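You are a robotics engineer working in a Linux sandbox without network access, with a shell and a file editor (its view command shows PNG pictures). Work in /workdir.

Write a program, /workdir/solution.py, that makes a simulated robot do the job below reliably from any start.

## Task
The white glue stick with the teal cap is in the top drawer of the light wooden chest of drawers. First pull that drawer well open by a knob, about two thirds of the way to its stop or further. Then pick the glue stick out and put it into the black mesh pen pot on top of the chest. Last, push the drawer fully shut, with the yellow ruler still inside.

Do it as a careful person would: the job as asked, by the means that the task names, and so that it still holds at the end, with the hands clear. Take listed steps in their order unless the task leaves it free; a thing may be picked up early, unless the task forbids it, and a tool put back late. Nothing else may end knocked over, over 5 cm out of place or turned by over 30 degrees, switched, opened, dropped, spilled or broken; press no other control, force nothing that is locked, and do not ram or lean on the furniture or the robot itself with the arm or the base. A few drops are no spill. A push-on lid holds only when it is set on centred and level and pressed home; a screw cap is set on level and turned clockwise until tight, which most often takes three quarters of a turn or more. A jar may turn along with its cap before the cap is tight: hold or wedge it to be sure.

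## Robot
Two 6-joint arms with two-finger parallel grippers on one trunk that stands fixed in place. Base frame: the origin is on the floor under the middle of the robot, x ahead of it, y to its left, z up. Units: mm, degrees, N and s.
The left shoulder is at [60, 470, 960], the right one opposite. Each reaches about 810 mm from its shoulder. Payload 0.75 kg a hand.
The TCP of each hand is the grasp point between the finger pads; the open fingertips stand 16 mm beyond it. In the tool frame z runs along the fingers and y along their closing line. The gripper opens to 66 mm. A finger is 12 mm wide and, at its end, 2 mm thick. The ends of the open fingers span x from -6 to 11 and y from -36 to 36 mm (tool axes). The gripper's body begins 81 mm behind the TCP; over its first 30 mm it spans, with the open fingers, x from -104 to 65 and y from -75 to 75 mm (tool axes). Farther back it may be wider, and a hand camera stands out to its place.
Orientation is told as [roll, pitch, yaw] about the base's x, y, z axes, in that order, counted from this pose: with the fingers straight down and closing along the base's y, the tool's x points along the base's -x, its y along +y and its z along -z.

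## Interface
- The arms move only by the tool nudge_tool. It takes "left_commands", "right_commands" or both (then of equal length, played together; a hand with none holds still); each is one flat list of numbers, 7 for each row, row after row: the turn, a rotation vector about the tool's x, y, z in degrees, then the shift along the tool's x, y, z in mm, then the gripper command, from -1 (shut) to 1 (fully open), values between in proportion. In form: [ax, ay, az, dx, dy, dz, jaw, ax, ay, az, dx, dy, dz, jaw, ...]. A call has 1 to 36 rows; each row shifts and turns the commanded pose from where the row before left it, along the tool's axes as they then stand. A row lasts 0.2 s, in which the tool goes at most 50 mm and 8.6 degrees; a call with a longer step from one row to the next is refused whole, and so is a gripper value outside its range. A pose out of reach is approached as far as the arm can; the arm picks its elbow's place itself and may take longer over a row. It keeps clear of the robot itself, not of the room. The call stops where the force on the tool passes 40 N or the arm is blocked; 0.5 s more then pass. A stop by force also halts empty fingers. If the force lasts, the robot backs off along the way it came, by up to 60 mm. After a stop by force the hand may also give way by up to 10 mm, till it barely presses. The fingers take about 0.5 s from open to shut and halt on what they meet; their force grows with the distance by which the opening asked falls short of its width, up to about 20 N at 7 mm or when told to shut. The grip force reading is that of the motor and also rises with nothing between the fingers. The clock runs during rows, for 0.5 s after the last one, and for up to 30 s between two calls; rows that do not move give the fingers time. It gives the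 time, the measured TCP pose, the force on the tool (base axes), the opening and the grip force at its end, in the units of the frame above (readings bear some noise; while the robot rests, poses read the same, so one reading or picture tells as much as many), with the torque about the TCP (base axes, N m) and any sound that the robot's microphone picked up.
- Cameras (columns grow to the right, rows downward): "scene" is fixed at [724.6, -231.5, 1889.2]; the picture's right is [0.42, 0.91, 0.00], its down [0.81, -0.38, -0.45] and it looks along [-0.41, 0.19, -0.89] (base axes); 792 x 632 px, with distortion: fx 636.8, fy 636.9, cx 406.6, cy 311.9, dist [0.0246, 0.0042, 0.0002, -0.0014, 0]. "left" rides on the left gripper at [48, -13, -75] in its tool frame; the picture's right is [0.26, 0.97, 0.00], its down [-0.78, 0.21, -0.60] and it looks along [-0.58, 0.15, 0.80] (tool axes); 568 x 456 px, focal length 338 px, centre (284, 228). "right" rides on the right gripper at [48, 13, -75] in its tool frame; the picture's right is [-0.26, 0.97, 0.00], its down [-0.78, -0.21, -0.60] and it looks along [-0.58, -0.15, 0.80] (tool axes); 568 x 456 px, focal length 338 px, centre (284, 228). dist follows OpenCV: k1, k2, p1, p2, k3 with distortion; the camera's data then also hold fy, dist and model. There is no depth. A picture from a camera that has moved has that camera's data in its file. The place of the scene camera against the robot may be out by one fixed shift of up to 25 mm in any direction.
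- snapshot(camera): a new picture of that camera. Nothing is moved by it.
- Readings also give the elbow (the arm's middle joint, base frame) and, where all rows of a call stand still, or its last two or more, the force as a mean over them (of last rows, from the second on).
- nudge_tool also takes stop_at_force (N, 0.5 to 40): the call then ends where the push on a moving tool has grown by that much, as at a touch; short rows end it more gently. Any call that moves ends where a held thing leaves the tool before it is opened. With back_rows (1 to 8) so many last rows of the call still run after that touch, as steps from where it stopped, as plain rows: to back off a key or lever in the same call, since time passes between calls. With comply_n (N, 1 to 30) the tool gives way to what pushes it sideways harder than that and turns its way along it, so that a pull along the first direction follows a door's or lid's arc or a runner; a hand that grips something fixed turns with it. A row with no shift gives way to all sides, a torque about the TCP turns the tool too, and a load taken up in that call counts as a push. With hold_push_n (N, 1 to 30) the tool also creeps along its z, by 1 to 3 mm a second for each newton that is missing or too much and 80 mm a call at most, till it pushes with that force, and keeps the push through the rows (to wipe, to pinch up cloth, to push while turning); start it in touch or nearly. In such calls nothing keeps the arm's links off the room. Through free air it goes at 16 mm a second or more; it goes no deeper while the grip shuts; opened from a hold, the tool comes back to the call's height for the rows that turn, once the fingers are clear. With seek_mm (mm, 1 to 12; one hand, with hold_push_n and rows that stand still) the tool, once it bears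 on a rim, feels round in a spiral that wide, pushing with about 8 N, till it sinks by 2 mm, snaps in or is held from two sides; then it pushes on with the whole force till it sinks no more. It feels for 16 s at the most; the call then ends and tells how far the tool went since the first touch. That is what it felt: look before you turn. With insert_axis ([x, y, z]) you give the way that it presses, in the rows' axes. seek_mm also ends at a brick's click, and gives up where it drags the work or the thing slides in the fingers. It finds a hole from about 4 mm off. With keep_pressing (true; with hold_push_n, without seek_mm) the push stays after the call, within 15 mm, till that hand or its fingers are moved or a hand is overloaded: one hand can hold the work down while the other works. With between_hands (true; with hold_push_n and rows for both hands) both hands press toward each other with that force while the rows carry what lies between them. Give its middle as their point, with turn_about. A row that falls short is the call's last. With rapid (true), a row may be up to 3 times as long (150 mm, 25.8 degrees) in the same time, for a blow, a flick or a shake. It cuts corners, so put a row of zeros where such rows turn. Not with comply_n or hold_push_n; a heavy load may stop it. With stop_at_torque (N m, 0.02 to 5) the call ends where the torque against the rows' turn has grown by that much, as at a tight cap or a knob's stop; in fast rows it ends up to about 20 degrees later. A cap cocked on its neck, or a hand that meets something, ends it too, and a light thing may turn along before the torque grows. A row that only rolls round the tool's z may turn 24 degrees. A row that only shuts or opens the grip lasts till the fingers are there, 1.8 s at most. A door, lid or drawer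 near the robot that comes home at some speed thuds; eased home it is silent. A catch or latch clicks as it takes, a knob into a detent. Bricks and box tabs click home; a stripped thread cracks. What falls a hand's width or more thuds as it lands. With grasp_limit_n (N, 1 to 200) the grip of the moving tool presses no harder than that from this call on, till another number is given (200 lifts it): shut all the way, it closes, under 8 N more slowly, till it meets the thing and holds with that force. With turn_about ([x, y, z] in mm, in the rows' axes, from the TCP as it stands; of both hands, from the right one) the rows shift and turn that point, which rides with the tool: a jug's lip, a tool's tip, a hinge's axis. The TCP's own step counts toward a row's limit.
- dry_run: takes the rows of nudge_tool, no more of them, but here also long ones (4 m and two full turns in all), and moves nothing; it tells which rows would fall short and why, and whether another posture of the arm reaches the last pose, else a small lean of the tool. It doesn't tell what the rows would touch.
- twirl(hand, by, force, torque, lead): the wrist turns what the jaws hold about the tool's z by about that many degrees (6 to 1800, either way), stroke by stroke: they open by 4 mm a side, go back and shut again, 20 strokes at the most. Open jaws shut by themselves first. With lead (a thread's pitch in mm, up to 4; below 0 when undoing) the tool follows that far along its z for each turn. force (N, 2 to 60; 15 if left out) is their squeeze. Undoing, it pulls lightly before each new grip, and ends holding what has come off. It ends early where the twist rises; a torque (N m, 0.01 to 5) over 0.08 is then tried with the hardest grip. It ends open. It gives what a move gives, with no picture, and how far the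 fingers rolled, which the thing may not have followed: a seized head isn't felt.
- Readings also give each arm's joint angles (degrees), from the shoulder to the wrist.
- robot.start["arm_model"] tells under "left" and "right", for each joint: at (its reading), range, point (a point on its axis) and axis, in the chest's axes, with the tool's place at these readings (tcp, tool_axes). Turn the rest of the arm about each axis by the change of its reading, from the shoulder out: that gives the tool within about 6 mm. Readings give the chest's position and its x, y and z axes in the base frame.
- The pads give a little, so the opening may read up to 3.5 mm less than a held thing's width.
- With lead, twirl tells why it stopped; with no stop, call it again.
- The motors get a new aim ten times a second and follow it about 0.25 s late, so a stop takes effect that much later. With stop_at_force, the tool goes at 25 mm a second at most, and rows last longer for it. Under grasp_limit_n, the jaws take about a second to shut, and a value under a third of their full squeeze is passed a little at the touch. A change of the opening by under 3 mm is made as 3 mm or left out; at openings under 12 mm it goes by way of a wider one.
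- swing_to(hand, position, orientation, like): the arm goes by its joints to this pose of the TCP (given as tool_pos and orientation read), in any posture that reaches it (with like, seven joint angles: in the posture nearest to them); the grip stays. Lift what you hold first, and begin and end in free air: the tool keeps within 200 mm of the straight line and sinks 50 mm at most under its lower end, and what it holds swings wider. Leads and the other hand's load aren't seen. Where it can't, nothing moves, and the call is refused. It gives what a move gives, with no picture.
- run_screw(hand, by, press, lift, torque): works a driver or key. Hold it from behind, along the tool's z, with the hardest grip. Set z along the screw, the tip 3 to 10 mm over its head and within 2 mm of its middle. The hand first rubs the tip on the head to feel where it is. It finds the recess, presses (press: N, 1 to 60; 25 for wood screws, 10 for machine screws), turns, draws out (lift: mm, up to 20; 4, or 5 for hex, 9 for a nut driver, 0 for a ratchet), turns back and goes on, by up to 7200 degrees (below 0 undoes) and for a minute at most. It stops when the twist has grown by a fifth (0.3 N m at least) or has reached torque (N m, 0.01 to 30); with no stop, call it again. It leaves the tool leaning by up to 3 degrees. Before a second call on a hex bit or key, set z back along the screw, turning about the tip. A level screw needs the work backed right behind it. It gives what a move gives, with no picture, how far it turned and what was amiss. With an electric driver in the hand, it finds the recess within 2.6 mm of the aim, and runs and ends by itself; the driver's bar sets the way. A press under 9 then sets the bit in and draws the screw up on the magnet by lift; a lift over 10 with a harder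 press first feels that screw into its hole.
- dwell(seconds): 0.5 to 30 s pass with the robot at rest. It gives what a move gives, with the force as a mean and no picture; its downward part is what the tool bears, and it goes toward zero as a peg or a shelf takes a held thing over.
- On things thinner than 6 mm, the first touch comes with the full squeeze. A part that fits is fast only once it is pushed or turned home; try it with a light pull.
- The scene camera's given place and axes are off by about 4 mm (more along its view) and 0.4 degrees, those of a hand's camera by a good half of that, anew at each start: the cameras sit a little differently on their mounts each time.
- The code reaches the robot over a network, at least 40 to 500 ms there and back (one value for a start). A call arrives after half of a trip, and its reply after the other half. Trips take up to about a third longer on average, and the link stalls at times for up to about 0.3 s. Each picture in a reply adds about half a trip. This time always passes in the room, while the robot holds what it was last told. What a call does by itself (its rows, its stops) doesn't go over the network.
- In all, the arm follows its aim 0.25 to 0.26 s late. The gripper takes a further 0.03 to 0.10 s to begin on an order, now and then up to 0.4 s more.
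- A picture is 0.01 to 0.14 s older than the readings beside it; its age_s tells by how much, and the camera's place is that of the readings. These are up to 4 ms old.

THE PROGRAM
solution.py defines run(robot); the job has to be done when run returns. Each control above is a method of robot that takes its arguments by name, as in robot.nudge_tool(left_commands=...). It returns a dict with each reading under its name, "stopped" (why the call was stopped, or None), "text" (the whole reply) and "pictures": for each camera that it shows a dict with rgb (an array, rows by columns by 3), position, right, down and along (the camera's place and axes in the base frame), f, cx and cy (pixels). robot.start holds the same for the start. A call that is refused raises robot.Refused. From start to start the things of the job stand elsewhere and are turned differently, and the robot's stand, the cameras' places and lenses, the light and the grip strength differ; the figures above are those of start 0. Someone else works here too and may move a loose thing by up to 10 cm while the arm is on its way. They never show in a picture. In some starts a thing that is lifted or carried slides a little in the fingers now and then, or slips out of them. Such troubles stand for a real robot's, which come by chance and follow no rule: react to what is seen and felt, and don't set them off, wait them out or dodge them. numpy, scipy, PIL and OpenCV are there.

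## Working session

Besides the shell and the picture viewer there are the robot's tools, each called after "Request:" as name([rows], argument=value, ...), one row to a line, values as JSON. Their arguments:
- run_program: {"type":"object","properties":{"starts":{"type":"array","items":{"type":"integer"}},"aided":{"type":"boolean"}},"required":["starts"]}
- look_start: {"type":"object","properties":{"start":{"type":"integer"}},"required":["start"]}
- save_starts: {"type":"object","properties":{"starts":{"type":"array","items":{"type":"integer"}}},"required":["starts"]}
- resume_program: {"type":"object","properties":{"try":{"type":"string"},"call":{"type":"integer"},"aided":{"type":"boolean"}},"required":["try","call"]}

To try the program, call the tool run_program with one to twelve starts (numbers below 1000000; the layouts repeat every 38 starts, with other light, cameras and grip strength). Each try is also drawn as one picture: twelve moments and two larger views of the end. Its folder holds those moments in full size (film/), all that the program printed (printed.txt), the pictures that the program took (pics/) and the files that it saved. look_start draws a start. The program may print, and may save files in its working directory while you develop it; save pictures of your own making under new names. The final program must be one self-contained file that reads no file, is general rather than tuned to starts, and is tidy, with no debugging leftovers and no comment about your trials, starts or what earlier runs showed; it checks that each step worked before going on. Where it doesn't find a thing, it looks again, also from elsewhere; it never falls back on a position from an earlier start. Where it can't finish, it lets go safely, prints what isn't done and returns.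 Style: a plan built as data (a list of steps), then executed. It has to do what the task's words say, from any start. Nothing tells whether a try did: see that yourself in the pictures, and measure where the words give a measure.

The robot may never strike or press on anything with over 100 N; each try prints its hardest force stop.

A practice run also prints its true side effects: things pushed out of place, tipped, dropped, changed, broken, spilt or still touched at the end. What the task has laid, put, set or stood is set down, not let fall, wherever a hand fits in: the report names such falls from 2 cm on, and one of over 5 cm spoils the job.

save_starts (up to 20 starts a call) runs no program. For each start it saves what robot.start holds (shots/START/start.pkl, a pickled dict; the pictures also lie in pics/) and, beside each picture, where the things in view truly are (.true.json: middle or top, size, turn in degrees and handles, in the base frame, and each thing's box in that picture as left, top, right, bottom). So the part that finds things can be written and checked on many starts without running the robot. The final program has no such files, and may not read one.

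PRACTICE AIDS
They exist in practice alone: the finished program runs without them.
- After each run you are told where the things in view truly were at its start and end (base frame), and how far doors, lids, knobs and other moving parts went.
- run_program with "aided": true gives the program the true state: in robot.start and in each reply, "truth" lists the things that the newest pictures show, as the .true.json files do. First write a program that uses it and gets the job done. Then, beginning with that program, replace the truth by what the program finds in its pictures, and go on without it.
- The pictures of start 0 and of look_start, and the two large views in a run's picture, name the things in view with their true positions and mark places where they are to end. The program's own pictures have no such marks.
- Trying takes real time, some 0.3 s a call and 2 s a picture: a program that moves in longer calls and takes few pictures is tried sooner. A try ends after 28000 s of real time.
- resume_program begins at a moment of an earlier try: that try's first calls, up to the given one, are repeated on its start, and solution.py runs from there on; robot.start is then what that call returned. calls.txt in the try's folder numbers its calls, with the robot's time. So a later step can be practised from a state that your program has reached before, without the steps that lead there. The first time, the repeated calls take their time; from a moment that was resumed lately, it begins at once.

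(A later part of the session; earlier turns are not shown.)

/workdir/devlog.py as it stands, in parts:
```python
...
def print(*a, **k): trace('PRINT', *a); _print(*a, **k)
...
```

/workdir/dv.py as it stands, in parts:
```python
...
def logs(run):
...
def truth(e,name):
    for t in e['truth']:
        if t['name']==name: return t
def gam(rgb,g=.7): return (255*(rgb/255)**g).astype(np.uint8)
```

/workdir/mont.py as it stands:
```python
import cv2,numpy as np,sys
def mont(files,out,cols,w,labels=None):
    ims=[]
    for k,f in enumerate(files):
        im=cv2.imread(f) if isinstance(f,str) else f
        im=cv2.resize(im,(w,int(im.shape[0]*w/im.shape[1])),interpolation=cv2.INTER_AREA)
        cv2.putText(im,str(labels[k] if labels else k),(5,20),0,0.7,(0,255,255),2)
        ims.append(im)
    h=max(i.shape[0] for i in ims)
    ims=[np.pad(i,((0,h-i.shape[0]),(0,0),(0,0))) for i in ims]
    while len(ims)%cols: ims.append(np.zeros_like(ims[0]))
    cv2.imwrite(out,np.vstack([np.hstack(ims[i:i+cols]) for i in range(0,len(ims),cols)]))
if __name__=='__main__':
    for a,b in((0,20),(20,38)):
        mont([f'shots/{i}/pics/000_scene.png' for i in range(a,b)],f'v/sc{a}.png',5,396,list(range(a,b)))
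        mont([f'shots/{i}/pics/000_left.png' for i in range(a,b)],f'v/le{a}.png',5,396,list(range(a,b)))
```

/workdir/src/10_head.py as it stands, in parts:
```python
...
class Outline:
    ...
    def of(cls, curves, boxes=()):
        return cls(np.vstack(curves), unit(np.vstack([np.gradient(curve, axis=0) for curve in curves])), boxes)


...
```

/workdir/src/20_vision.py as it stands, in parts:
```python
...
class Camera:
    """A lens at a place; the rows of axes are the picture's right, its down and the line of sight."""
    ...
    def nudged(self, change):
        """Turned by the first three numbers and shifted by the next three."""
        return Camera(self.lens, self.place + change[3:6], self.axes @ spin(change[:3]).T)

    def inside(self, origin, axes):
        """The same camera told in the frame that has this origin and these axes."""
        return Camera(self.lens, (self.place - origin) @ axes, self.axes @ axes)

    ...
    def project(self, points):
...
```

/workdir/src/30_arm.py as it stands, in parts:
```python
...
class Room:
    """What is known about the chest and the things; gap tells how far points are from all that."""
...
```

```bash
cd /workdir; cat src/40_job.py; cat src/90_run.py; cat devlog.py; cat dv.py
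```

```text
# ---------------------------------------------------------------- the job

KNOB_IN_HAND = np.array([2.5, 0.0, 1.0])
STAND_OFF = 80.0
# How far the command may have to run ahead of the soft arm before the drawer follows.
ARM_GIVE = 25.0


def knob_holds():
    """Tool axes that pinch a knob across its axis, and how far each leans from that axis."""
    roll, lean = np.mgrid[0:360:10, -55:56:5].reshape(2, -1)
    closing = about(0, roll)[..., 1]
    return hand_axes(closing, spin(lean[:, None] * closing) @ -OUT), np.abs(lean)


def knob_pose(knob, opening, axes):
    return knob_centres(opening)[knob] - axes @ KNOB_IN_HAND, axes


def backed(pose, distance):
    """A pose drawn back along the fingers."""
    return pose[0] - distance * pose[1][..., 2], pose[1]


def holds(arm, radius):
    """Whether the fingers are as far apart as on a round thing of this radius."""
    return -7 < arm.width - 2 * radius < 3


class Job:
    """The steps of the task, and the checks that go with them."""

    def __init__(self, robot):
        self.robot, self.room = robot, Room()
        self.arms = [Arm(robot, side, self.room) for side in ("left", "right")]
        self.arms[0].other, self.arms[1].other = self.arms[::-1]
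        self.scene_belief = None

    # Finding the chest.

    def arms_in(self, camera, shape):
        """The part of a scene picture that the arms leave free."""
        covered = np.zeros(shape[:2], np.uint8)
        for arm in self.arms:
            centres, radii = arm.spheres(arm.joints, arm.width)
            sizes = (radii + arm.margin(arm.joints) / 2) * camera.lens["f"] / camera.depth(centres)
            for pixel, size in zip(camera.project(centres).astype(int).tolist(), sizes):
                cv2.circle(covered, pixel, int(np.clip(size, 1, 500)), 1, -1)
        return 1 - covered.astype(np.float32)

    def find_chest(self, pictures):
        """Places the chest by the scene picture; the hands' pictures decide between the likely places."""
        told, room = Camera.of(pictures["scene"]), self.room
        room.origin, room.axes = np.zeros(3), np.eye(3)
        picture = Picture(told.lens["rgb"], self.arms_in(told, told.lens["rgb"].shape))
        plate = plate_outline(told.place)
        mounted = EdgeMatch(picture, lambda change: (told.nudged(change), plate), Belief.around(0, [0.3] * 3 + [11] * 3))
        matches = []
        for guess in chest_guesses(told.nudged(mounted.belief.mean), picture):
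            shut = ChestOutline(told.inside(*chest_frame(guess)).place, 0).at(0)
            matches.append(EdgeMatch(picture, lambda x: (told.nudged(x).inside(*chest_frame(x[6:])), shut),
                                     mounted.belief.joined(guess, [15, 15, 2])))
        for arm in self.arms:
            arm.calibrate_mount(pictures[arm.side])
        ranked = []
        for match in sorted(matches, key=lambda match: -match.score):
            place = match.belief.mean[6:]
            if len(ranked) < 4 and all(np.abs(place - other.belief.mean[6:]).max() > 8 for _, other in ranked):
                room.origin, room.axes = chest_frame(place)
                seen = [arm.match(pictures[arm.side], arm.belief)[0].score for arm in self.arms]
                ranked.append((match.score + np.maximum(seen, 0).sum(), match))
        score, match = max(ranked, key=lambda entry: entry[0])
        room.origin, room.axes = chest_frame(match.belief.mean[6:])
        self.scene_belief = match.belief
        if score < 4 * GOOD_MATCH:
            raise Failure("the chest of drawers was not found")
        for arm in self.arms:
            arm.look(pictures[arm.side])

    def park(self, arm):
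        if np.abs(arm.joints - arm.HOME).max() > 5:
            arm.travel(arm.HOME)

    # The drawer.

    def widest_opening(self):
        """How far the drawer can go before it meets the robot."""
        openings = np.arange(1, DRAWER_TRAVEL + 1)
        edge = line((FACE_U, -FACE_HALF, PLATE[0, 2]), (FACE_U, FACE_HALF, PLATE[0, 2]))
        gaps = box_distance(self.room.to_base(edge + openings[:, None, None] * OUT), PLATE).min(1)
        return float(np.cumprod(gaps > 0).sum())

    def plan_stroke(self, goal):
        """The arm, knob and hold that take the drawer nearest to this opening in one go, and how far."""
        start = self.room.opening
        openings = np.linspace(start, goal, 2 + int(abs(goal - start) / 15))
        lead = np.sign(goal - start) * ARM_GIVE
        all_axes, lean = knob_holds()
        options = []
        for arm, knob in itertools.product(self.arms, (0, 1)):
            def ease(axes, opening):
                hold = knob_pose(knob, opening, axes)
                return np.min([arm.ease(backed(hold, back), JAW_MAX, opening, ["knob", "stick"])
                               for back in (0, STAND_OFF)], 0)

            least, left = ease(all_axes, start), np.arange(len(all_axes))
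            for opening in openings[1:]:
                left = left[least[left] > 0]
                pulling = arm.linkage.slack(arm.solve(*knob_pose(knob, opening + lead, all_axes[left])))
                least[left] = np.min([least[left], ease(all_axes[left], opening), 5 + pulling], 0)
                left = left[least[left] > 0]
                if not len(left):
                    break
                worth = np.minimum(least[left], 3) * 5 - lean[left] * 0.4
                options.append((abs(opening - start) / 2 + 40 * (opening == goal) + worth.max() - arm.doubt(arm.joints),
                                arm, knob, all_axes[left[worth.argmax()]], opening))
        if not options:
            raise Failure("no knob can be reached")
        return max(options, key=lambda option: option[0])[1:]

    def grip_knob(self, arm, knob, axes):
        def hold(back):
            return backed(knob_pose(knob, self.room.opening, axes), back)

        self.park(arm.other)
        arm.grip(JAW_MAX)
        if arm.doubt(arm.solve(*hold(STAND_OFF))) > 14:
            self.view_of(arm, knob_centres(self.room.opening)[knob], 300)
        arm.travel(arm.solve(*hold(STAND_OFF)))
        for back, within in ((35, 3), (0, 1.5)):
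            if not arm.look().sure:
                raise Failure("the hand's camera does not show the chest")
            arm.slide(*hold(back), pace=8, within=within)
        arm.grip(0)
        if not holds(arm, KNOB_RADIUS):
            raise Failure("the fingers missed the knob")

    def drag(self, arm, goal, to_stop):
        """Moves the held drawer to an opening, or till the knob slips; with to_stop, gently on till it stops."""
        room, way = self.room, np.sign(goal - self.room.opening)
        offset, stalled = arm.pose()[0][0] - room.opening, 0

        def advance(step, pace, **options):
            place, axes = arm.pose(arm.aim)
            path = arm.solve(*straight((place, axes), (place + way * step * OUT, axes), 1 + int(step / pace)))
            went = arm.send(path, **options)
            if not holds(arm, KNOB_RADIUS):
                room.opening_spread = 25.0
                raise Failure("the knob slipped out of the fingers")
            moved = arm.pose()[0][0] - offset - room.opening
            room.opening += moved
            room.opening_spread = np.hypot(room.opening_spread, 0.03 * moved)
            return way * moved, went

        while (left := way * (goal - room.opening)) > (10 if to_stop else 2) and stalled < 2 * ARM_GIVE:
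            step = np.clip(left - 15, 6, 60) if stalled < ARM_GIVE else 6
            moved, went = advance(step, 7 if step > 20 else 2)
            stalled = stalled + step - moved + 15 * (not went) if moved < 0.6 * step else 0
        for _ in range(5 if to_stop and left < 15 else 0):
            moved, went = advance(18, 1.5, stop_at_force=12)
            if not went and way * (goal - room.opening) < 5 or moved < 2:
                break

    def let_go(self, arm, back=STAND_OFF):
        arm.relax()
        arm.grip(JAW_MAX)
        arm.slide(*backed(arm.pose(), back))

    def stroke(self, goal):
        arm, knob, axes, reach = self.plan_stroke(goal)
        self.grip_knob(arm, knob, axes)
        self.drag(arm, reach, to_stop=reach in (0, self.widest_opening()))
        self.let_go(arm)
        arm.look()

    # Looking around.

    def view_of(self, arm, target, distance, turn=0):
        """Takes the hand's camera to where it sees a point from about this far, and looks."""
        heading, tilt, roll = np.mgrid[0:360:15, 0:76:15, -60:61:30].reshape(3, -1)
        axes = about(2, heading) @ about(1, -tilt) @ about(2, roll) @ np.diag([-1, 1, -1])
        mount = arm.mount()
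        eye = target - distance * axes @ unit(mount.axes[2] - 0.25 * mount.axes[1])
        pose = eye - axes @ mount.place, axes
        joints = arm.solve(*pose)
        fit = (arm.ease(pose, arm.width) > 5) & ~hidden(np.tile(target, (len(eye), 1)), eye, chest_boxes(self.room.opening))
        fit[fit] = arm.clearance(joints[fit]) > arm.margin(arm.joints) + 10
        if not fit.any():
            raise Failure("there is no place to look from")
        cost = np.linalg.norm((joints - arm.joints) * (1, 1, 1, 0.5, 0.5, 0.5), axis=1) + 3 * np.abs(
            np.degrees(np.arcsin(unit(eye - target)[:, 2])) - 50)
        arm.travel(joints[np.where(fit, cost, np.inf).argmin()])
        return arm.look()
def run(robot):
    job = Job(robot)
    room = job.room
    job.find_chest(robot.start["pictures"])
    wide = job.widest_opening()
    def scene():
        r = robot.snapshot(camera='scene')
        LOG.append(dict(side='scene', n=robot.n, raw=slim(r['pictures']['scene']), truth=r['truth'], room=state(room), scene=job.scene_belief.mean))
        return {t['name']: t for t in r['truth']}
    for _ in range(4):
        if room.opening < wide - 10:
            try: job.stroke(wide)
            except Failure as e:
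                print('FAIL', e)
                for arm in job.arms:
                    if arm.jaw < 1: job.let_go(arm)
    for arm in job.arms: job.park(arm)
    things = scene()
    arm = job.arms[int(room.origin[1] < -300)]
    for v in (-200, 50, 250):
        if 'glue stick' not in things:
            try: job.view_of(arm, np.array([-90, v, 800]), 400)
            except Failure as e: print('FAIL', e)
            things.update({t['name']: t for t in robot.truth})
    h = np.array(things['top chest drawer']['handles']); u = unit(np.array(things['top chest drawer']['axis'])); o = h.mean(0) * (1, 1, 0)
    for k, t in things.items():
        if k in ('glue stick', 'ruler'): print('THING', k, (np.array(t['centre']) - o) @ np.column_stack([u, np.cross(UP, u), UP]), t['tilt'])
    print('OPENED', things['top chest drawer']['now'], 'of', wide, 'est', room.opening)
# ---- development logging
import pickle, time, traceback, copy
np.set_printoptions(suppress=True, linewidth=220, precision=1)
LOG = []
TRACE = []
_print = print
def trace(*a): TRACE.append(' '.join(str(x) for x in a))
def print(*a, **k): trace('PRINT', *a); _print(*a, **k)
class Spy:
    def __init__(s, r): s.r = r; s.start = r.start; s.truth = r.start.get('truth') or []; s.n = 0
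    def nudge_tool(s, **k):
        r = s.r.nudge_tool(**k); s.n += 1; s.last = r
        if r['stopped']: trace('   STOPPED', r['stopped'])
        return r
    def dwell(s, **k): s.n += 1; return s.r.dwell(**k)
    def snapshot(s, **k):
        r = s.r.snapshot(**k); s.n += 1; s.truth = r.get('truth') or []; s.raw = r['pictures'][k['camera']]; return r
def tr(arm_or_job, name):
    for t in arm_or_job.robot.truth:
        if t['name'] == name: return t
def slim(raw): return {k: v for k, v in raw.items() if k != 'rgb'}
def state(room): return {k: (v if not hasattr(v, '__dict__') else dict(v.__dict__)) for k, v in room.__dict__.items()}
_look, _send, _match = Arm.look, Arm.send, Arm.match
def look(self, raw=None):
    before = dict(side=self.side, belief=(self.belief.mean.copy(), self.belief.cov.copy()), room=state(self.room), width=self.width, load=self.load.copy(), joints=self.joints.copy(), at_look=self.joints_at_look.copy())
    p0 = self.pose(); self.scores = []
    v = _look(self, raw); p1 = self.pose(); d = tr(self, 'top chest drawer')
    LOG.append(dict(before, n=self.robot.n, raw=slim(raw or self.robot.raw), mount=self.mount_change.copy(), told=(self.told_mount.place, self.told_mount.axes), cam=(v.camera.place, v.camera.axes), after=self.belief.mean.copy(), opening=self.room.opening, truth=self.robot.truth, sure=v.sure))
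    trace(f'  #{self.robot.n} look {self.side} scores {np.round(self.scores)} err {self.belief.mean} t {self.room.opening:.1f}+-{self.room.opening_spread:.1f} true {d and d["now"]} jump {p1[0]-p0[0]} at {p1[0]} mount {self.mount_change[3:]} {self.mount_score:.0f}')
    return v
def match(self, raw, b):
    m = _match(self, raw, b); self.__dict__.setdefault('scores', []).append(m[0].score); return m
def send(self, path, **k):
    ok = _send(self, path, **k); r = self.robot.last; p = self.pose()
    trace(f'  #{self.robot.n} {self.side[0]} {len(path)} at {p[0]} lag {self.pose(self.aim)[0]-p[0]} q {self.joints.round().astype(int)} F {np.array(r[self.side+"_force"])@self.room.axes} w {self.width} {r[self.side+"_gripper_force"]} T {r["time"]}')
    return ok
Arm.look, Arm.send, Arm.match = look, send, match
def traced(name):
    f = getattr(Job, name)
    def g(self, *a, **k):
        short = lambda x: [getattr(y, 'side', y) if not (isinstance(y, np.ndarray) and y.ndim == 2) else y[:, 2] for y in x if not isinstance(y, dict)]
        t0 = time.process_time(); trace('>', name, short(a))
        r = f(self, *a, **k)
        if r is not None or time.process_time() - t0 > 3: trace('<', name, str(short(r) if isinstance(r, tuple) else r).replace('\n', '')[:300], f'cpu {time.process_time()-t0:.1f}')
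        return r
    setattr(Job, name, g)
for name in [n for n in Job.__dict__ if n[0] != '_' and callable(Job.__dict__[n]) and n not in ('arms_in',)]: traced(name)
_run = run
def run(robot):
    spy = Spy(robot)
    try: _run(spy)
    except BaseException: print(traceback.format_exc())
    open('trace.txt', 'w').write('\n'.join(TRACE) + '\n')
    pickle.dump(LOG, open('log.pkl', 'wb'))
import sys,time,glob,pickle
from lib import *
from mont import mont
exec(''.join(open(f).read()+'\n\n' for f in sorted(glob.glob('/workdir/src/[1-8]*.py'))))
np.set_printoptions(suppress=True,linewidth=220,precision=1)
class Fake:
    def __init__(s,start): s.start=start
def setup(start,th):
    o,u,v=frame(th);room=Room();room.origin=o;room.axes=np.column_stack([u,v,[0,0,1]])
    arms=[Arm(Fake(start),s,room) for s in('left','right')];arms[0].other=arms[1];arms[1].other=arms[0]
    return room,arms
def logs(run):
    L=pickle.load(open(f'/workdir/runs/{run}/log.pkl','rb'))
    files={s:sorted(glob.glob(f'/workdir/runs/{run}/pics/*_{s}.png')) for s in('left','right','scene')}
    files['scene']=files['scene'][1:] if run[:3]=='007' else files['scene']
    for e in L:
        if e['side'] in files:
            f=files[e['side']].pop(0)[:-4];e['file']=f;e.setdefault('n',-1)
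            if run[:3]=='007':
                j=json.load(open(f+'.json'));e['raw']=dict(e['raw'],**{k:np.array(j[k]) for k in ('position','right','down','along')})
            e['raw']['rgb']=cv2.imread(f+'.png')[...,::-1].copy()
    return L
def rebuild(e):
    room=Room();room.__dict__.update({k:v for k,v in e['room'].items() if not isinstance(v,dict)})
    a=Arm.__new__(Arm);a.side=e['side'];a.room=room;a.linkage=Linkage(a.side);a.belief=Belief(*e['belief']);a.width=e['width'];a.load=e['load'];a.joints=e['joints'];a.joints_at_look=e['at_look']
    a.told_mount=Camera(e['raw'],*e['told']);a.mount_change=e['mount'];a.mount_score=1000
    return a
def truth(e,name):
    for t in e['truth']:
        if t['name']==name: return t
def gam(rgb,g=.7): return (255*(rgb/255)**g).astype(np.uint8)
```

```bash
cd /workdir; cat lib.py; cat mont.py; cat ov.py; ls runs; ls runs/009_start10 runs/009_start10/pics; cat runs/009_start10/trace.txt | cut -c1-220 | head -60
```

```text
import json,pickle,numpy as np,cv2
def load(i):
    s=pickle.load(open(f'/workdir/shots/{i}/start.pkl','rb'))
    th={}
    for c in ['scene','left','right']:
        for t in json.load(open(f'/workdir/shots/{i}/pics/000_{c}.true.json'))['things']:
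            th.setdefault(t['name'],t)
    return s,th
def proj(p,X):
    X=np.asarray(X,float)
    R=np.array([p['right'],p['down'],p['along']])
    c=(X-np.array(p['position']))@R.T
    x=c[...,0]/c[...,2];y=c[...,1]/c[...,2]
    if 'dist' in p and p['dist'] is not None:
        k1,k2,p1,p2,k3=p['dist'];r2=x*x+y*y
        f=1+k1*r2+k2*r2*r2+k3*r2**3
        x,y=x*f+2*p1*x*y+p2*(r2+2*x*x),y*f+p1*(r2+2*y*y)+2*p2*x*y
    return np.stack([p['f']*x+p['cx'],p.get('fy',p['f'])*y+p['cy']],-1)
def frame(th):
    d=th['top chest drawer'];h=np.array(d['handles']);u=np.array(d['axis']);u/=np.linalg.norm(u)
    o=h.mean(0);o[2]=0
    return o,u,np.cross([0,0,1],u)
def rect(p,o,a,b,ra,rb,step):
    A,B=np.meshgrid(np.arange(*ra,step),np.arange(*rb,step))
    uv=proj(p,o+A[...,None]*a+B[...,None]*b).astype(np.float32)
    return cv2.remap(np.ascontiguousarray(p['rgb'][...,::-1]),uv[...,0],uv[...,1],cv2.INTER_LINEAR)
def draw(rgb,camera,outline,col=(0,255,0),im=None,scale=2,hid=None):
    if im is None: im=cv2.resize(np.ascontiguousarray(rgb[...,::-1]),None,fx=scale,fy=scale,interpolation=cv2.INTER_CUBIC)
    P=outline.points;ok=camera.depth(P)>20
    if hid is not None: ok&=~hid(P,camera.place,outline.boxes)
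    for x,y in (camera.project(P[ok])+.5)*scale-.5:
        if 0<=x<im.shape[1] and 0<=y<im.shape[0]: cv2.circle(im,(int(round(x)),int(round(y))),1 if scale>1 else 0,col,-1)
    return im
import cv2,numpy as np,sys
def mont(files,out,cols,w,labels=None):
    ims=[]
    for k,f in enumerate(files):
        im=cv2.imread(f) if isinstance(f,str) else f
        im=cv2.resize(im,(w,int(im.shape[0]*w/im.shape[1])),interpolation=cv2.INTER_AREA)
        cv2.putText(im,str(labels[k] if labels else k),(5,20),0,0.7,(0,255,255),2)
        ims.append(im)
    h=max(i.shape[0] for i in ims)
    ims=[np.pad(i,((0,h-i.shape[0]),(0,0),(0,0))) for i in ims]
    while len(ims)%cols: ims.append(np.zeros_like(ims[0]))
    cv2.imwrite(out,np.vstack([np.hstack(ims[i:i+cols]) for i in range(0,len(ims),cols)]))
if __name__=='__main__':
    for a,b in((0,20),(20,38)):
        mont([f'shots/{i}/pics/000_scene.png' for i in range(a,b)],f'v/sc{a}.png',5,396,list(range(a,b)))
        mont([f'shots/{i}/pics/000_left.png' for i in range(a,b)],f'v/le{a}.png',5,396,list(range(a,b)))
from dv import *
ims=[];lab=[]
for spec in sys.argv[1:]:
    run,ns=spec.split(':')
    for e in logs(run):
        if e['side']!='scene' and (ns=='all' or str(e['n']) in ns.split(',')):
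            ims.append(draw(gam(e['raw']['rgb']),Camera(e['raw'],*e['cam']),ChestOutline(e['cam'][0],e['opening']).at(e['opening']),hid=hidden));lab.append(f"{run[4:]} {e['n']}")
c=2 if len(ims)<=4 else 3 if len(ims)<=9 else 4
mont(ims,'v/a.png',c,1900//c,lab)
003_start28
004_start2
005_start4
006_start4
007_start1
007_start3
007_start4
008_start0
008_start2
008_start5
008_start6
008_start7
008_start8
009_start10
009_start11
009_start12
009_start13
009_start14
009_start15
009_start16
009_start17
009_start18
009_start9
010_start19
010_start20
010_start21
010_start22
010_start23
010_start24
010_start25
010_start26
010_start27
010_start28
011_start29
011_start30
011_start31
011_start32
011_start33
011_start34
011_start35
011_start36
011_start37
012_start28
013_start0
013_start30
013_start5
runs/009_start10:
calls.txt
film
film.png
log.pkl
pics
printed.txt
solution.py
trace.txt

runs/009_start10/pics:
000_left.json
000_left.png
000_right.json
000_right.png
000_scene.json
000_scene.png
005_left.json
005_left.png
009_left.json
009_left.png
025_left.json
025_left.png
033_right.json
033_right.png
036_right.json
036_right.png
041_right.json
041_right.png
058_right.json
058_right.png
062_scene.json
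062_scene.png
> find_chest []
  #0 look left scores [111. 111.] err [-0.3 -0.1 -0.1  2.4 -0.6  0.8 -2.8 -3.5 -0.5] t 0.1+-1.0 true 0.0 jump [ 2.7 -3.4  0.9] at [ 259.8 -425.9 1185.8] mount [ 0.2 -1.6 -1. ] 68
  #0 look right scores [9. 9.] err [0. 0. 0. 0. 0. 0. 0. 0. 0.] t 0.1+-1.0 true 0.0 jump [0. 0. 0.] at [ 657.7   45.7 1158.3] mount [ 2.1  2.7 -1.2] 71
< find_chest None cpu 18.2
> widest_opening []
< widest_opening 343.0 cpu 0.0
> stroke [343.0]
> plan_stroke [343.0]
< plan_stroke ['left', 0, array([-0.6,  0.5, -0.6]), np.float64(283.3616959962606)] cpu 0.4
> grip_knob ['left', 0, array([-0.6,  0.5, -0.6])]
> park ['right']
  #1 l 4 at [ 260.2 -426.  1186.7] lag [-0.4  0.1 -0.9] q [ 60  11  51   0 119  60] F [-0.4 -3.1 -2.4] w 65.9 0.0 T 20.2
  #2 l 33 at [  57.5 -237.   840.6] lag [-3.4 -2.8 -8.3] q [ 49  38  94 -82  43 -11] F [1.3 4.7 5.1] w 65.9 0.0 T 27.8
  #3 look left scores [82. 79.] err [-0.6 -0.2  0.1  2.4 -0.8  0.3 -2.6 -5.6  0.4] t 0.0+-1.0 true 0.0 jump [-2.4 -3.1  0.4] at [  55.  -240.2  841. ] mount [ 0.1 -1.7 -0.9] 74
  #4 l 7 at [  25.3 -222.5  800.3] lag [-3.5  1.2 -3.2] q [ 45  46  88 -84  40 -12] F [  0.8 -16.3   7.1] w 65.9 0.1 T 31.9
  #5 l 2 at [  24.5 -217.1  805. ] lag [-3.   0.7 -2.3] q [ 45  46  86 -84  41 -12] F [ -0.5 -16.1   6.7] w 65.9 0.0 T 33.2
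  #6 look left scores [38. 43.] err [-0.6 -0.2  0.1  2.6 -0.8  0.4 -2.8 -4.7  0.4] t 0.0+-1.0 true 0.0 jump [ 0.1  0.5 -0.6] at [  24.6 -216.7  804.3] mount [ 0.1 -1.7 -0.9] 74
  #7 l 5 at [   4.  -200.4  785.5] lag [-4.5  0.3 -2.6] q [ 42  51  80 -84  39 -14] F [  1.7 -17.5   7.8] w 65.9 0.0 T 36.9
  #8 l 4 at [   3.9 -199.5  785. ] lag [-4.5 -0.7 -2.1] q [ 42  51  80 -84  39 -14] F [  3.5 -10.9   7.8] w 33.5 31.2 T 38.8
> widest_opening []
< widest_opening 343.0 cpu 0.0
> drag ['left', np.float64(283.3616959962606)]
  #9 l 9 at [  38.7 -200.6  786. ] lag [20.8  0.4 -3.1] q [ 47  52  80 -82  44 -14] F [-14.7  -5.5   1. ] w 33.5 30.5 T 41.5
  #10 l 4 at [  43.  -200.6  786. ] lag [22.5  0.5 -3.1] q [ 47  52  80 -81  44 -14] F [-15.7   1.7   0.1] w 33.5 31.5 T 43.2
  #11 l 9 at [  98.3 -200.8  785.8] lag [27.2  0.7 -2.9] q [ 54  53  77 -77  50 -14] F [-16.8  -7.    4. ] w 33.5 31.2 T 45.9
  #12 l 9 at [ 154.1 -200.7  785.4] lag [31.3  0.6 -2.5] q [ 60  55  72 -72  56 -15] F [-19.  -19.5   8.6] w 33.5 31.2 T 48.7
  #13 l 9 at [ 213.4 -200.5  785.4] lag [32.   0.3 -2.5] q [ 66  59  64 -67  63 -17] F [-21.6 -29.3  10.3] w 33.5 31.0 T 51.4
   STOPPED stopped in row 2 (left hand): the force on the tool passed its limit at 40 N (the readings are from after the stop); the commanded pose is now the measured one
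  #14 l 9 at [ 215.5 -200.7  785.1] lag [0. 0. 0.] q [ 67  59  63 -66  64 -18] F [ 8.8 13.1 -0.3] w 33.5 30.8 T 52.6
> let_go ['left']
  #15 l 1 at [ 215.5 -200.7  785.1] lag [ 0.  0. -0.] q [ 67  59  64 -67  64 -17] F [ 7.6 13.  -0.9] w 33.5 31.2 T 53.7
  #16 l 4 at [ 215.7 -200.2  784.4] lag [-0.2 -0.5  0.7] q [ 67  59  64 -67  64 -17] F [ 5.  11.3 -3.2] w 65.9 0.1 T 55.6
  #17 l 7 at [ 264.8 -237.5  816.7] lag [ 5.7  1.2 14.4] q [ 73  53  69 -64  69 -16] F [  9.7  20.6 -10. ] w 65.9 0.1 T 57.9
  #18 look left scores [76. 75.] err [-0.6 -0.1  0.2  2.2 -0.8  0.4 -2.  -4.1  0.5] t 210.1+-2.0 true 209.7 jump [-0.2  1.2  0.2] at [ 264.5 -236.3  816.9] mount [ 0.1 -1.7 -0.9] 74
< stroke None cpu 3.8
> stroke [343.0]
> plan_stroke [343.0]
< plan_stroke ['right', 0, array([-0.9, -0.3,  0. ]), np.float64(343.0)] cpu 1.1
> grip_knob ['right', 0, array([-0.9, -0.3,  0. ])]
> park ['left']
  #19 l 8 at [ 161.  -280.3  979.2] lag [ 0.8 -1.3 11.7] q [ 58  23  80 -37  69 -15] F [ 6.1 21.6  0.9] w 65.9 0.0 T 63.5
  #20 l 21 at [ -18.9 -618.6 1154.7] lag [11.   0.8  4.1] q [ -3 -18  91   1 108  -3] F [-8.6  8.4  8.5] w 65.9 0.1 T 68.6
  #21 r 4 at [ 658.1   45.6 1158.2] lag [-0.4  0.1  0.1] q [  0 -19  91   0 109   0] F [-0.8  0.5  0.4] w 65.9 0.1 T 70.3
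> view_of ['right', array([ 210.1, -201. ,  786. ]), 300]
  #22 r 17 at [ 334.7 -158.2  949.2] lag [ 0.9 -2.8  1.6] q [40 17 94 27 52 -4] F [ 1.8 -0.1  4.9] w 65.9 0.0 T 74.8
  #23 look right scores [209. 209.] err [ 0.3 -0.1 -0.  -3.7  0.7  3.4 -4.7 -8.4  1.6] t 209.4+-1.6 true 209.7 jump [-0.2 -2.3 -2.2] at [ 334.4 -160.5  947. ] mount [ 2.1  2.7 -1.2] 71
< view_of <<run_path>.View object at 0x7f1af73bbc20> cpu 1.7
  #24 r 24 at [ 284.8 -169.1  787.4] lag [-0.1 -1.8 -1.4] q [ 39  56 111 157  77 -88] F [-5.8  0.9  3.2] w 65.9 0.1 T 82.9
  #25 look right scores [69. 69.] err [ 0.6  0.7 -0.1 -4.   0.2  3.8  4.  -7.4  2.8] t 208.1+-1.4 true 209.7 jump [11.3 -3.1 -7.6] at [ 296.1 -172.2  779.8] mount [ 2.1  2.7 -1.2] 71
  #26 r 8 at [ 244.  -185.4  781. ] lag [-2.7 -3.4  3.4] q [ 42  59  99 161  69 -85] F [12.8  0.8 11.2] w 65.9 0.0 T 87.1
  #27 r 2 at [ 242.  -186.2  781. ] lag [-3.6 -3.6  8.5] q [ 43  59  98 161  69 -85] F [9.6 0.3 6.2] w 65.9 0.0 T 88.5
  #28 r 2 at [ 241.1 -187.9  783.6] lag [-3.6 -2.1 10.9] q [ 43  59  98 160  69 -85] F [-2.5 -0.3  0.3] w 65.9 0.1 T 89.8
  #29 look right scores [46. 43.] err [ 0.7  0.6 -0.1 -3.9  0.1  3.9  2.  -7.8  2.8] t 208.5+-1.2 true 209.7 jump [-2.  -1.   0.4] at [ 239.  -188.9  784. ] mount [ 2.1  2.7 -1.7] 71
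  #30 r 4 at [ 209.2 -197.1  792.1] lag [-3.9 -3.6  5.3] q [ 44  61  91 161  64 -84] F [14.6  1.4  9.5] w 65.9 0.0 T 93.0
  #31 r 2 at [ 208.2 -198.1  787.9] lag [-3.6 -3.9  3.4] q [ 44  61  90 161  64 -83] F [18.7  1.1 11.5] w 65.9 0.1 T 94.3
  #32 r 1 at [ 208.  -198.3  786.1] lag [-3.  -3.9  3.4] q [ 44  61  90 161  64 -83] F [20.5  1.7 12.7] w 65.9 0.0 T 95.5
  #33 r 4 at [ 207.6 -198.9  785.2] lag [-2.6 -3.3  4.2] q [ 44  62  90 161  64 -83] F [12.7  1.8  8.7] w 30.4 31.0 T 97.3
< grip_knob None cpu 4.2
> widest_opening []
< widest_opening 343.0 cpu 0.0
```

```bash
cd /workdir; sed -i "s/files\['scene'\]=files\['scene'\]\[1:\] if run\[:3\]=='007' else files\['scene'\]/files['scene']=files['scene'][1:]/" dv.py
cat > t30.py <<'E'
from dv import *
ims=[];lab=[]
for d in sorted(glob.glob('runs/0[01][0189]_start*'),key=lambda s:int(s.split('start')[1])):
    run=d[5:]
    try: L=logs(run)
    except Exception as x: print(run,x);continue
    for e in L:
        if e['side']=='scene':
            room=Room();room.origin=e['room']['origin'];room.axes=e['room']['axes']
            cam=Camera.of(e['raw']).nudged(e['scene']).inside(room.origin,room.axes)
            c=cam.project(np.array([50,-170,850.]))
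            x,y=np.clip(c.astype(int)-(120,110),0,(792-240,632-220))
            ims.append(cv2.resize(gam(e['raw']['rgb'])[y:y+220,x:x+240,::-1],None,fx=1.3,fy=1.3,interpolation=cv2.INTER_CUBIC));lab.append(run.split('start')[1]+('*' if truth(e,'glue stick') else ''))
mont(ims,'v/a.png',6,312,lab)
E
python3 t30.py
```

```text
(no output)
```

View /workdir/v/a.png

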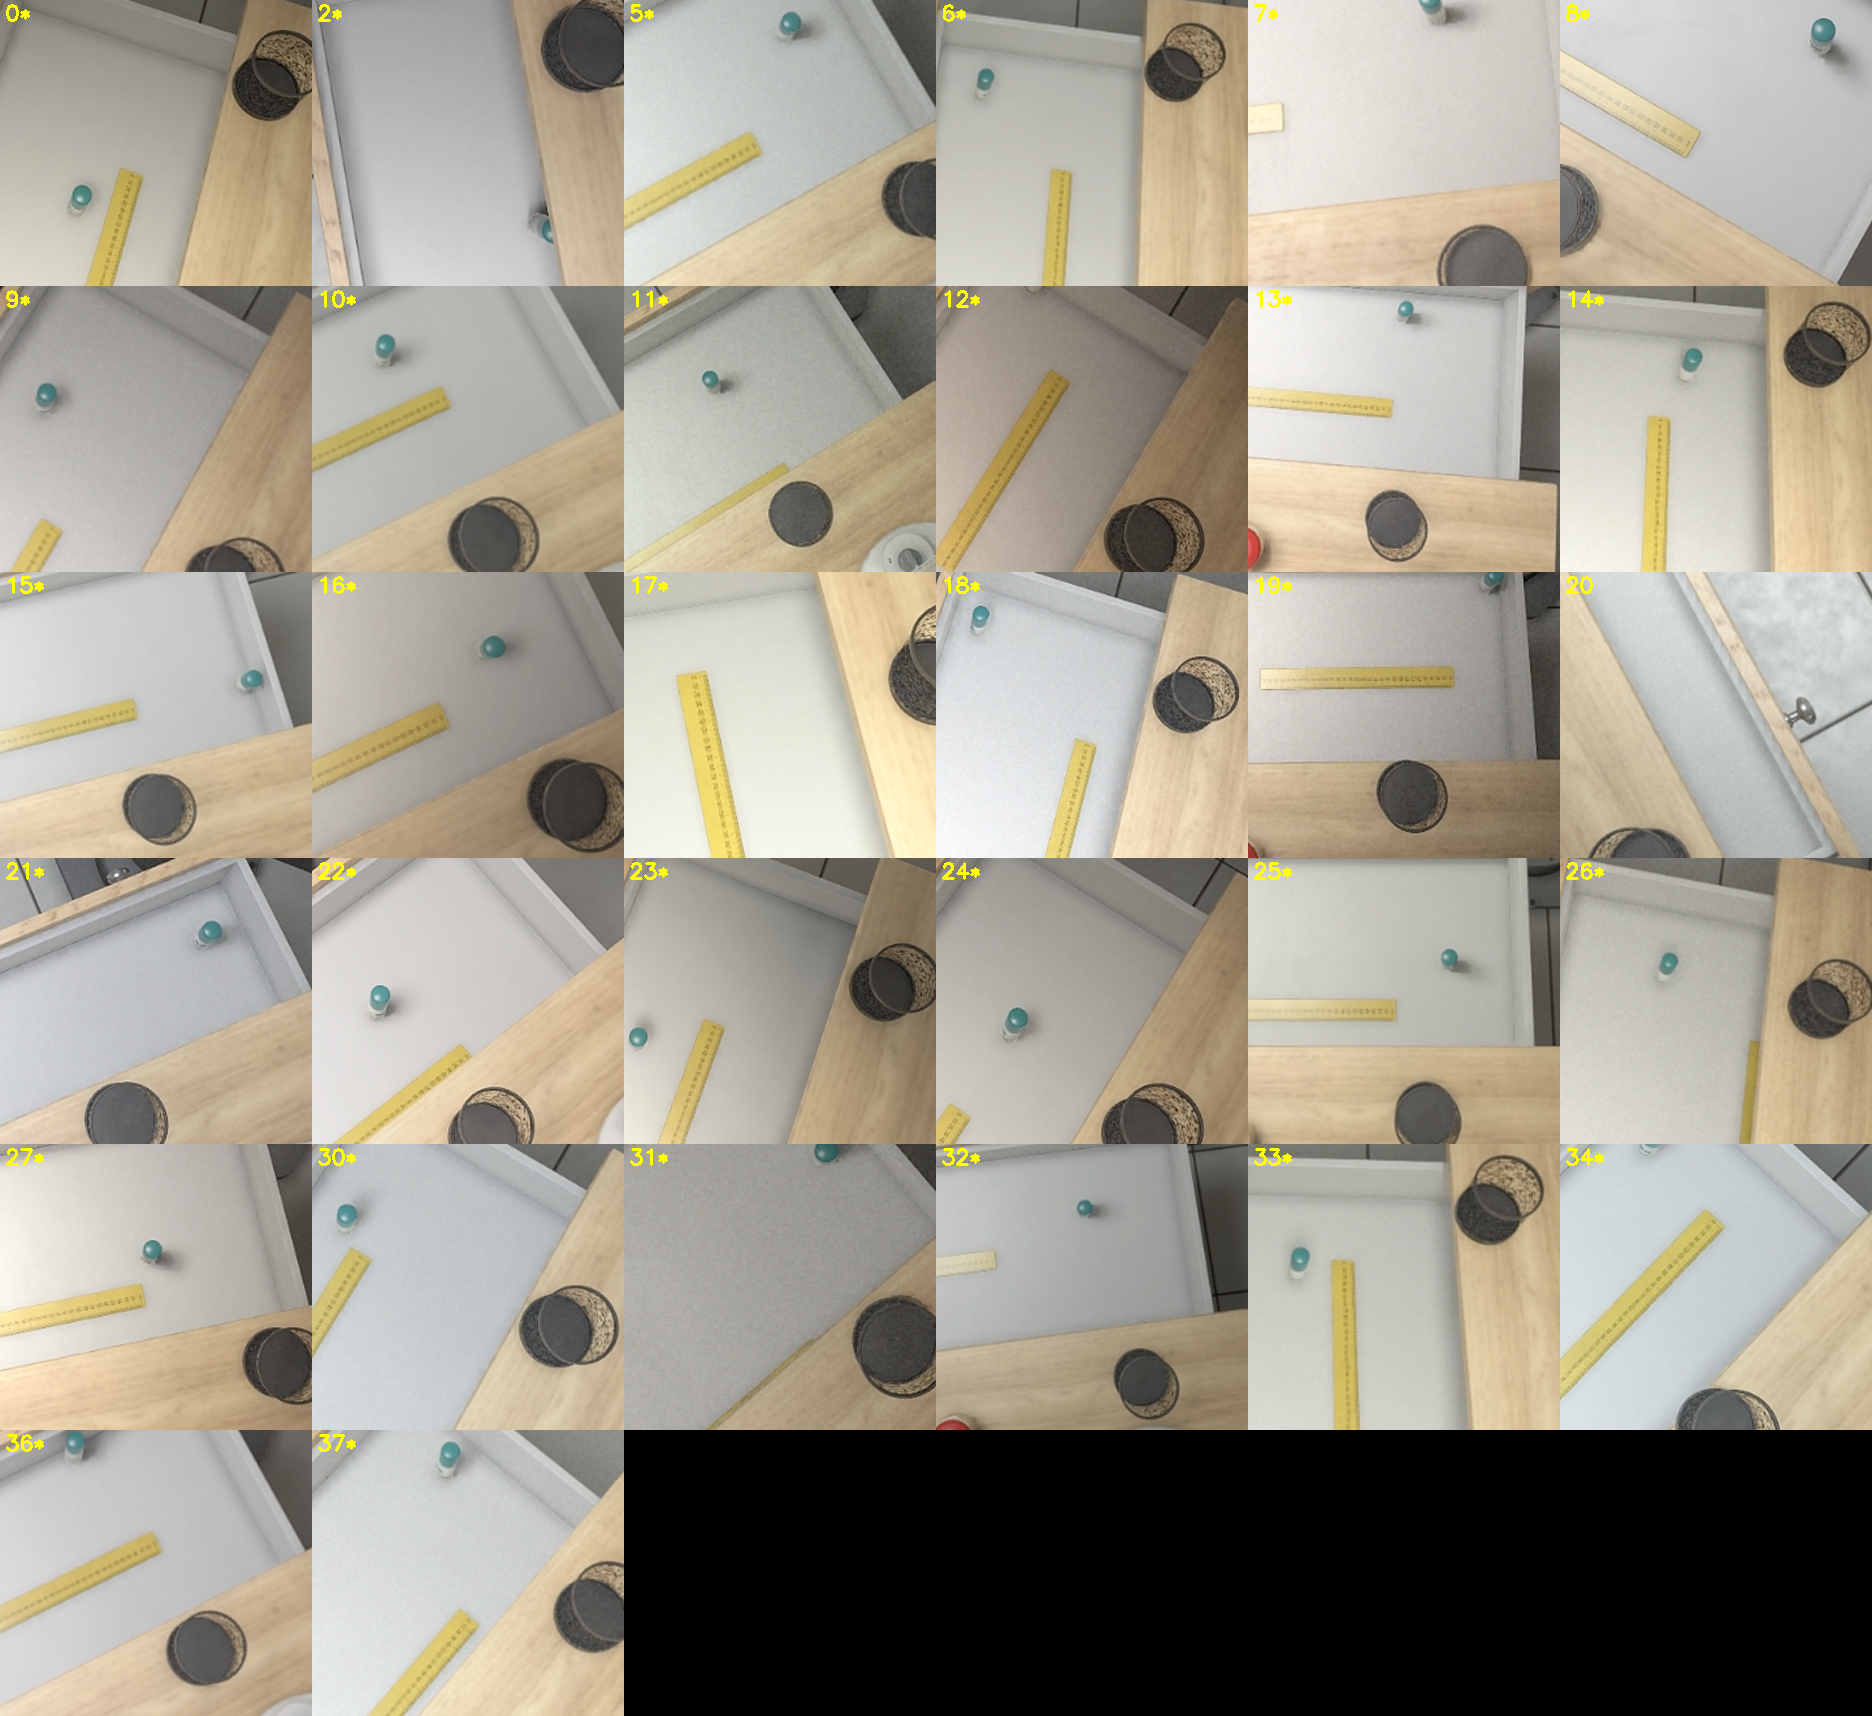

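```bash
cd /workdir; cat > t31.py <<'E'
from dv import *
ims=[];lab=[]
for run in ('007_start3','007_start4','007_start1'):
    for e in logs(run):
        if e['side']!='scene' and (truth(e,'glue stick') or truth(e,'pen pot')):
            print(run,e['n'],e['file'],[t['name'] for t in e['truth']])
            ims.append(gam(e['raw']['rgb'])[...,::-1].copy());lab.append(f"{run[4:]} {e['n']}")
mont(ims[:20],'v/a.png',4,480,lab)
print(truth(logs('007_start3')[-1],'glue stick'),truth(logs('007_start3')[-1],'pen pot'))
E
python3 t31.py
```

```text
007_start3 0 /workdir/runs/007_start3/pics/000_left ['top chest drawer', 'pen pot', 'desk fan plug']
007_start3 0 /workdir/runs/007_start3/pics/000_right ['top chest drawer', 'pen pot', 'desk fan plug']
007_start3 4 /workdir/runs/007_start3/pics/006_left ['top chest drawer', 'pen pot', 'desk fan speed dial', 'desk fan', 'dial', 'second chest drawer', 'desk fan vanes']
007_start3 10 /workdir/runs/007_start3/pics/013_left ['top chest drawer', 'pen pot', 'desk fan speed dial', 'desk fan', 'dial', 'second chest drawer', 'desk fan vanes']
007_start3 28 /workdir/runs/007_start3/pics/035_left ['top chest drawer', 'pen pot']
007_start3 34 /workdir/runs/007_start3/pics/044_right ['top chest drawer', 'pen pot']
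007_start3 40 /workdir/runs/007_start3/pics/051_right ['top chest drawer', 'pen pot', 'dial']
007_start3 54 /workdir/runs/007_start3/pics/068_right ['top chest drawer', 'pen pot']
007_start3 58 /workdir/runs/007_start3/pics/073_left ['top chest drawer', 'glue stick', 'pen pot', 'desk fan speed dial', 'desk fan', 'desk fan vanes', 'dial', 'kitchen timer', 'desk fan cord']
007_start3 60 /workdir/runs/007_start3/pics/076_left ['top chest drawer', 'glue stick', 'pen pot', 'dial', 'kitchen timer', 'desk fan speed dial', 'ruler', 'desk fan', 'desk fan vanes']
007_start3 62 /workdir/runs/007_start3/pics/078_left ['top chest drawer', 'glue stick', 'pen pot', 'desk fan speed dial', 'desk fan vanes', 'desk fan', 'dial', 'kitchen timer', 'desk fan cord']
007_start3 68 /workdir/runs/007_start3/pics/086_right ['top chest drawer', 'glue stick', 'pen pot']
007_start3 74 /workdir/runs/007_start3/pics/093_right ['top chest drawer', 'glue stick', 'pen pot', 'ruler']
007_start3 90 /workdir/runs/007_start3/pics/111_right ['top chest drawer', 'glue stick', 'pen pot', 'desk fan speed dial', 'kitchen timer', 'second chest drawer', 'dial', 'ruler', 'desk fan']
007_start4 0 /workdir/runs/007_start4/pics/000_left ['top chest drawer', 'pen pot']
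007_start4 0 /workdir/runs/007_start4/pics/000_right ['top chest drawer', 'pen pot']
007_start4 3 /workdir/runs/007_start4/pics/005_left ['top chest drawer', 'pen pot', 'desk fan speed dial', 'kitchen timer', 'dial', 'desk fan', 'second chest drawer', 'desk fan vanes']
007_start4 8 /workdir/runs/007_start4/pics/011_left ['top chest drawer', 'pen pot', 'desk fan speed dial', 'kitchen timer', 'dial', 'desk fan', 'second chest drawer', 'desk fan vanes']
007_start4 26 /workdir/runs/007_start4/pics/033_left ['top chest drawer', 'pen pot']
007_start4 31 /workdir/runs/007_start4/pics/039_left ['top chest drawer', 'glue stick', 'pen pot', 'desk fan speed dial', 'desk fan', 'desk fan vanes', 'dial', 'kitchen timer']
007_start4 33 /workdir/runs/007_start4/pics/042_left ['top chest drawer', 'glue stick', 'pen pot', 'dial', 'desk fan speed dial', 'kitchen timer', 'ruler', 'desk fan', 'desk fan vanes']
007_start4 35 /workdir/runs/007_start4/pics/044_left ['top chest drawer', 'glue stick', 'pen pot', 'desk fan speed dial', 'ruler', 'kitchen timer', 'desk fan', 'dial', 'desk fan vanes']
007_start4 37 /workdir/runs/007_start4/pics/047_left ['top chest drawer', 'glue stick', 'pen pot', 'desk fan speed dial', 'ruler', 'kitchen timer', 'dial', 'desk fan', 'second chest drawer']
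007_start4 42 /workdir/runs/007_start4/pics/054_left ['top chest drawer', 'glue stick', 'pen pot']
007_start4 48 /workdir/runs/007_start4/pics/061_left ['top chest drawer', 'glue stick', 'pen pot']
007_start4 64 /workdir/runs/007_start4/pics/080_left ['top chest drawer', 'glue stick', 'pen pot', 'desk fan speed dial', 'kitchen timer', 'dial', 'desk fan', 'second chest drawer', 'desk fan vanes']
007_start1 0 /workdir/runs/007_start1/pics/000_left ['top chest drawer', 'pen pot', 'desk fan vanes', 'desk fan speed dial', 'desk fan']
007_start1 0 /workdir/runs/007_start1/pics/000_right ['top chest drawer', 'pen pot', 'desk fan vanes', 'desk fan speed dial', 'desk fan']
007_start1 3 /workdir/runs/007_start1/pics/004_left ['top chest drawer', 'pen pot', 'desk fan speed dial', 'kitchen timer', 'dial', 'desk fan', 'second chest drawer', 'desk fan vanes']
007_start1 6 /workdir/runs/007_start1/pics/008_left ['top chest drawer', 'pen pot', 'desk fan speed dial', 'kitchen timer', 'dial', 'desk fan', 'second chest drawer']
007_start1 18 /workdir/runs/007_start1/pics/023_left ['top chest drawer', 'pen pot', 'desk fan speed dial', 'kitchen timer', 'dial']
007_start1 25 /workdir/runs/007_start1/pics/032_right ['top chest drawer', 'pen pot', 'desk fan vanes', 'marker pen', 'desk fan', 'desk fan speed dial', 'desk fan plug', 'kitchen timer', 'dial']
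007_start1 31 /workdir/runs/007_start1/pics/039_right ['top chest drawer', 'pen pot', 'marker pen', 'desk fan vanes', 'kitchen timer', 'desk fan', 'dial', 'desk fan speed dial', 'desk fan plug']
007_start1 44 /workdir/runs/007_start1/pics/055_right ['top chest drawer', 'pen pot', 'desk fan vanes', 'desk fan', 'desk fan speed dial', 'desk fan plug', 'marker pen']
007_start1 47 /workdir/runs/007_start1/pics/060_right ['top chest drawer', 'pen pot', 'desk fan vanes', 'desk fan', 'desk fan speed dial', 'desk fan plug', 'marker pen']
007_start1 53 /workdir/runs/007_start1/pics/067_right ['top chest drawer', 'pen pot', 'desk fan vanes', 'desk fan', 'desk fan speed dial', 'desk fan plug', 'marker pen', 'kitchen timer', 'dial']
007_start1 64 /workdir/runs/007_start1/pics/080_right ['top chest drawer', 'pen pot', 'desk fan vanes', 'desk fan', 'desk fan speed dial', 'desk fan plug', 'marker pen']
007_start1 69 /workdir/runs/007_start1/pics/086_left ['top chest drawer', 'pen pot', 'desk fan speed dial', 'desk fan', 'dial', 'kitchen timer']
007_start1 71 /workdir/runs/007_start1/pics/089_left ['top chest drawer', 'pen pot', 'dial', 'kitchen timer', 'desk fan speed dial', 'desk fan', 'marker pen']
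007_start1 73 /workdir/runs/007_start1/pics/091_left ['top chest drawer', 'pen pot', 'dial', 'desk fan speed dial', 'kitchen timer', 'desk fan', 'marker pen']
007_start1 77 /workdir/runs/007_start1/pics/096_left ['top chest drawer', 'glue stick', 'pen pot']
007_start1 81 /workdir/runs/007_start1/pics/100_left ['top chest drawer', 'pen pot']
007_start1 97 /workdir/runs/007_start1/pics/119_left ['top chest drawer', 'pen pot', 'desk fan speed dial', 'kitchen timer', 'dial', 'desk fan', 'second chest drawer']
007_start1 100 /workdir/runs/007_start1/pics/123_left ['top chest drawer', 'pen pot', 'desk fan speed dial', 'kitchen timer', 'dial', 'desk fan', 'second chest drawer']
007_start1 106 /workdir/runs/007_start1/pics/129_left ['top chest drawer', 'pen pot', 'desk fan speed dial', 'kitchen timer', 'dial', 'second chest drawer', 'desk fan']
007_start1 120 /workdir/runs/007_start1/pics/145_left ['top chest drawer', 'pen pot', 'desk fan speed dial', 'kitchen timer', 'dial', 'second chest drawer', 'desk fan']
{'name': 'glue stick', 'centre': [763.0, -29.0, 779.0], 'size': [25.0, 24.0, 97.0], 'yaw': 46.0, 'tilt': 0, 'foot_top_z': [730.0, 827.0]} {'name': 'pen pot', 'centre': [641.0, 128.0, 949.0], 'size': [80.0, 80.0, 98.0], 'yaw': 79.0, 'tilt': 0, 'foot_top_z': [900.0, 998.0]}
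```

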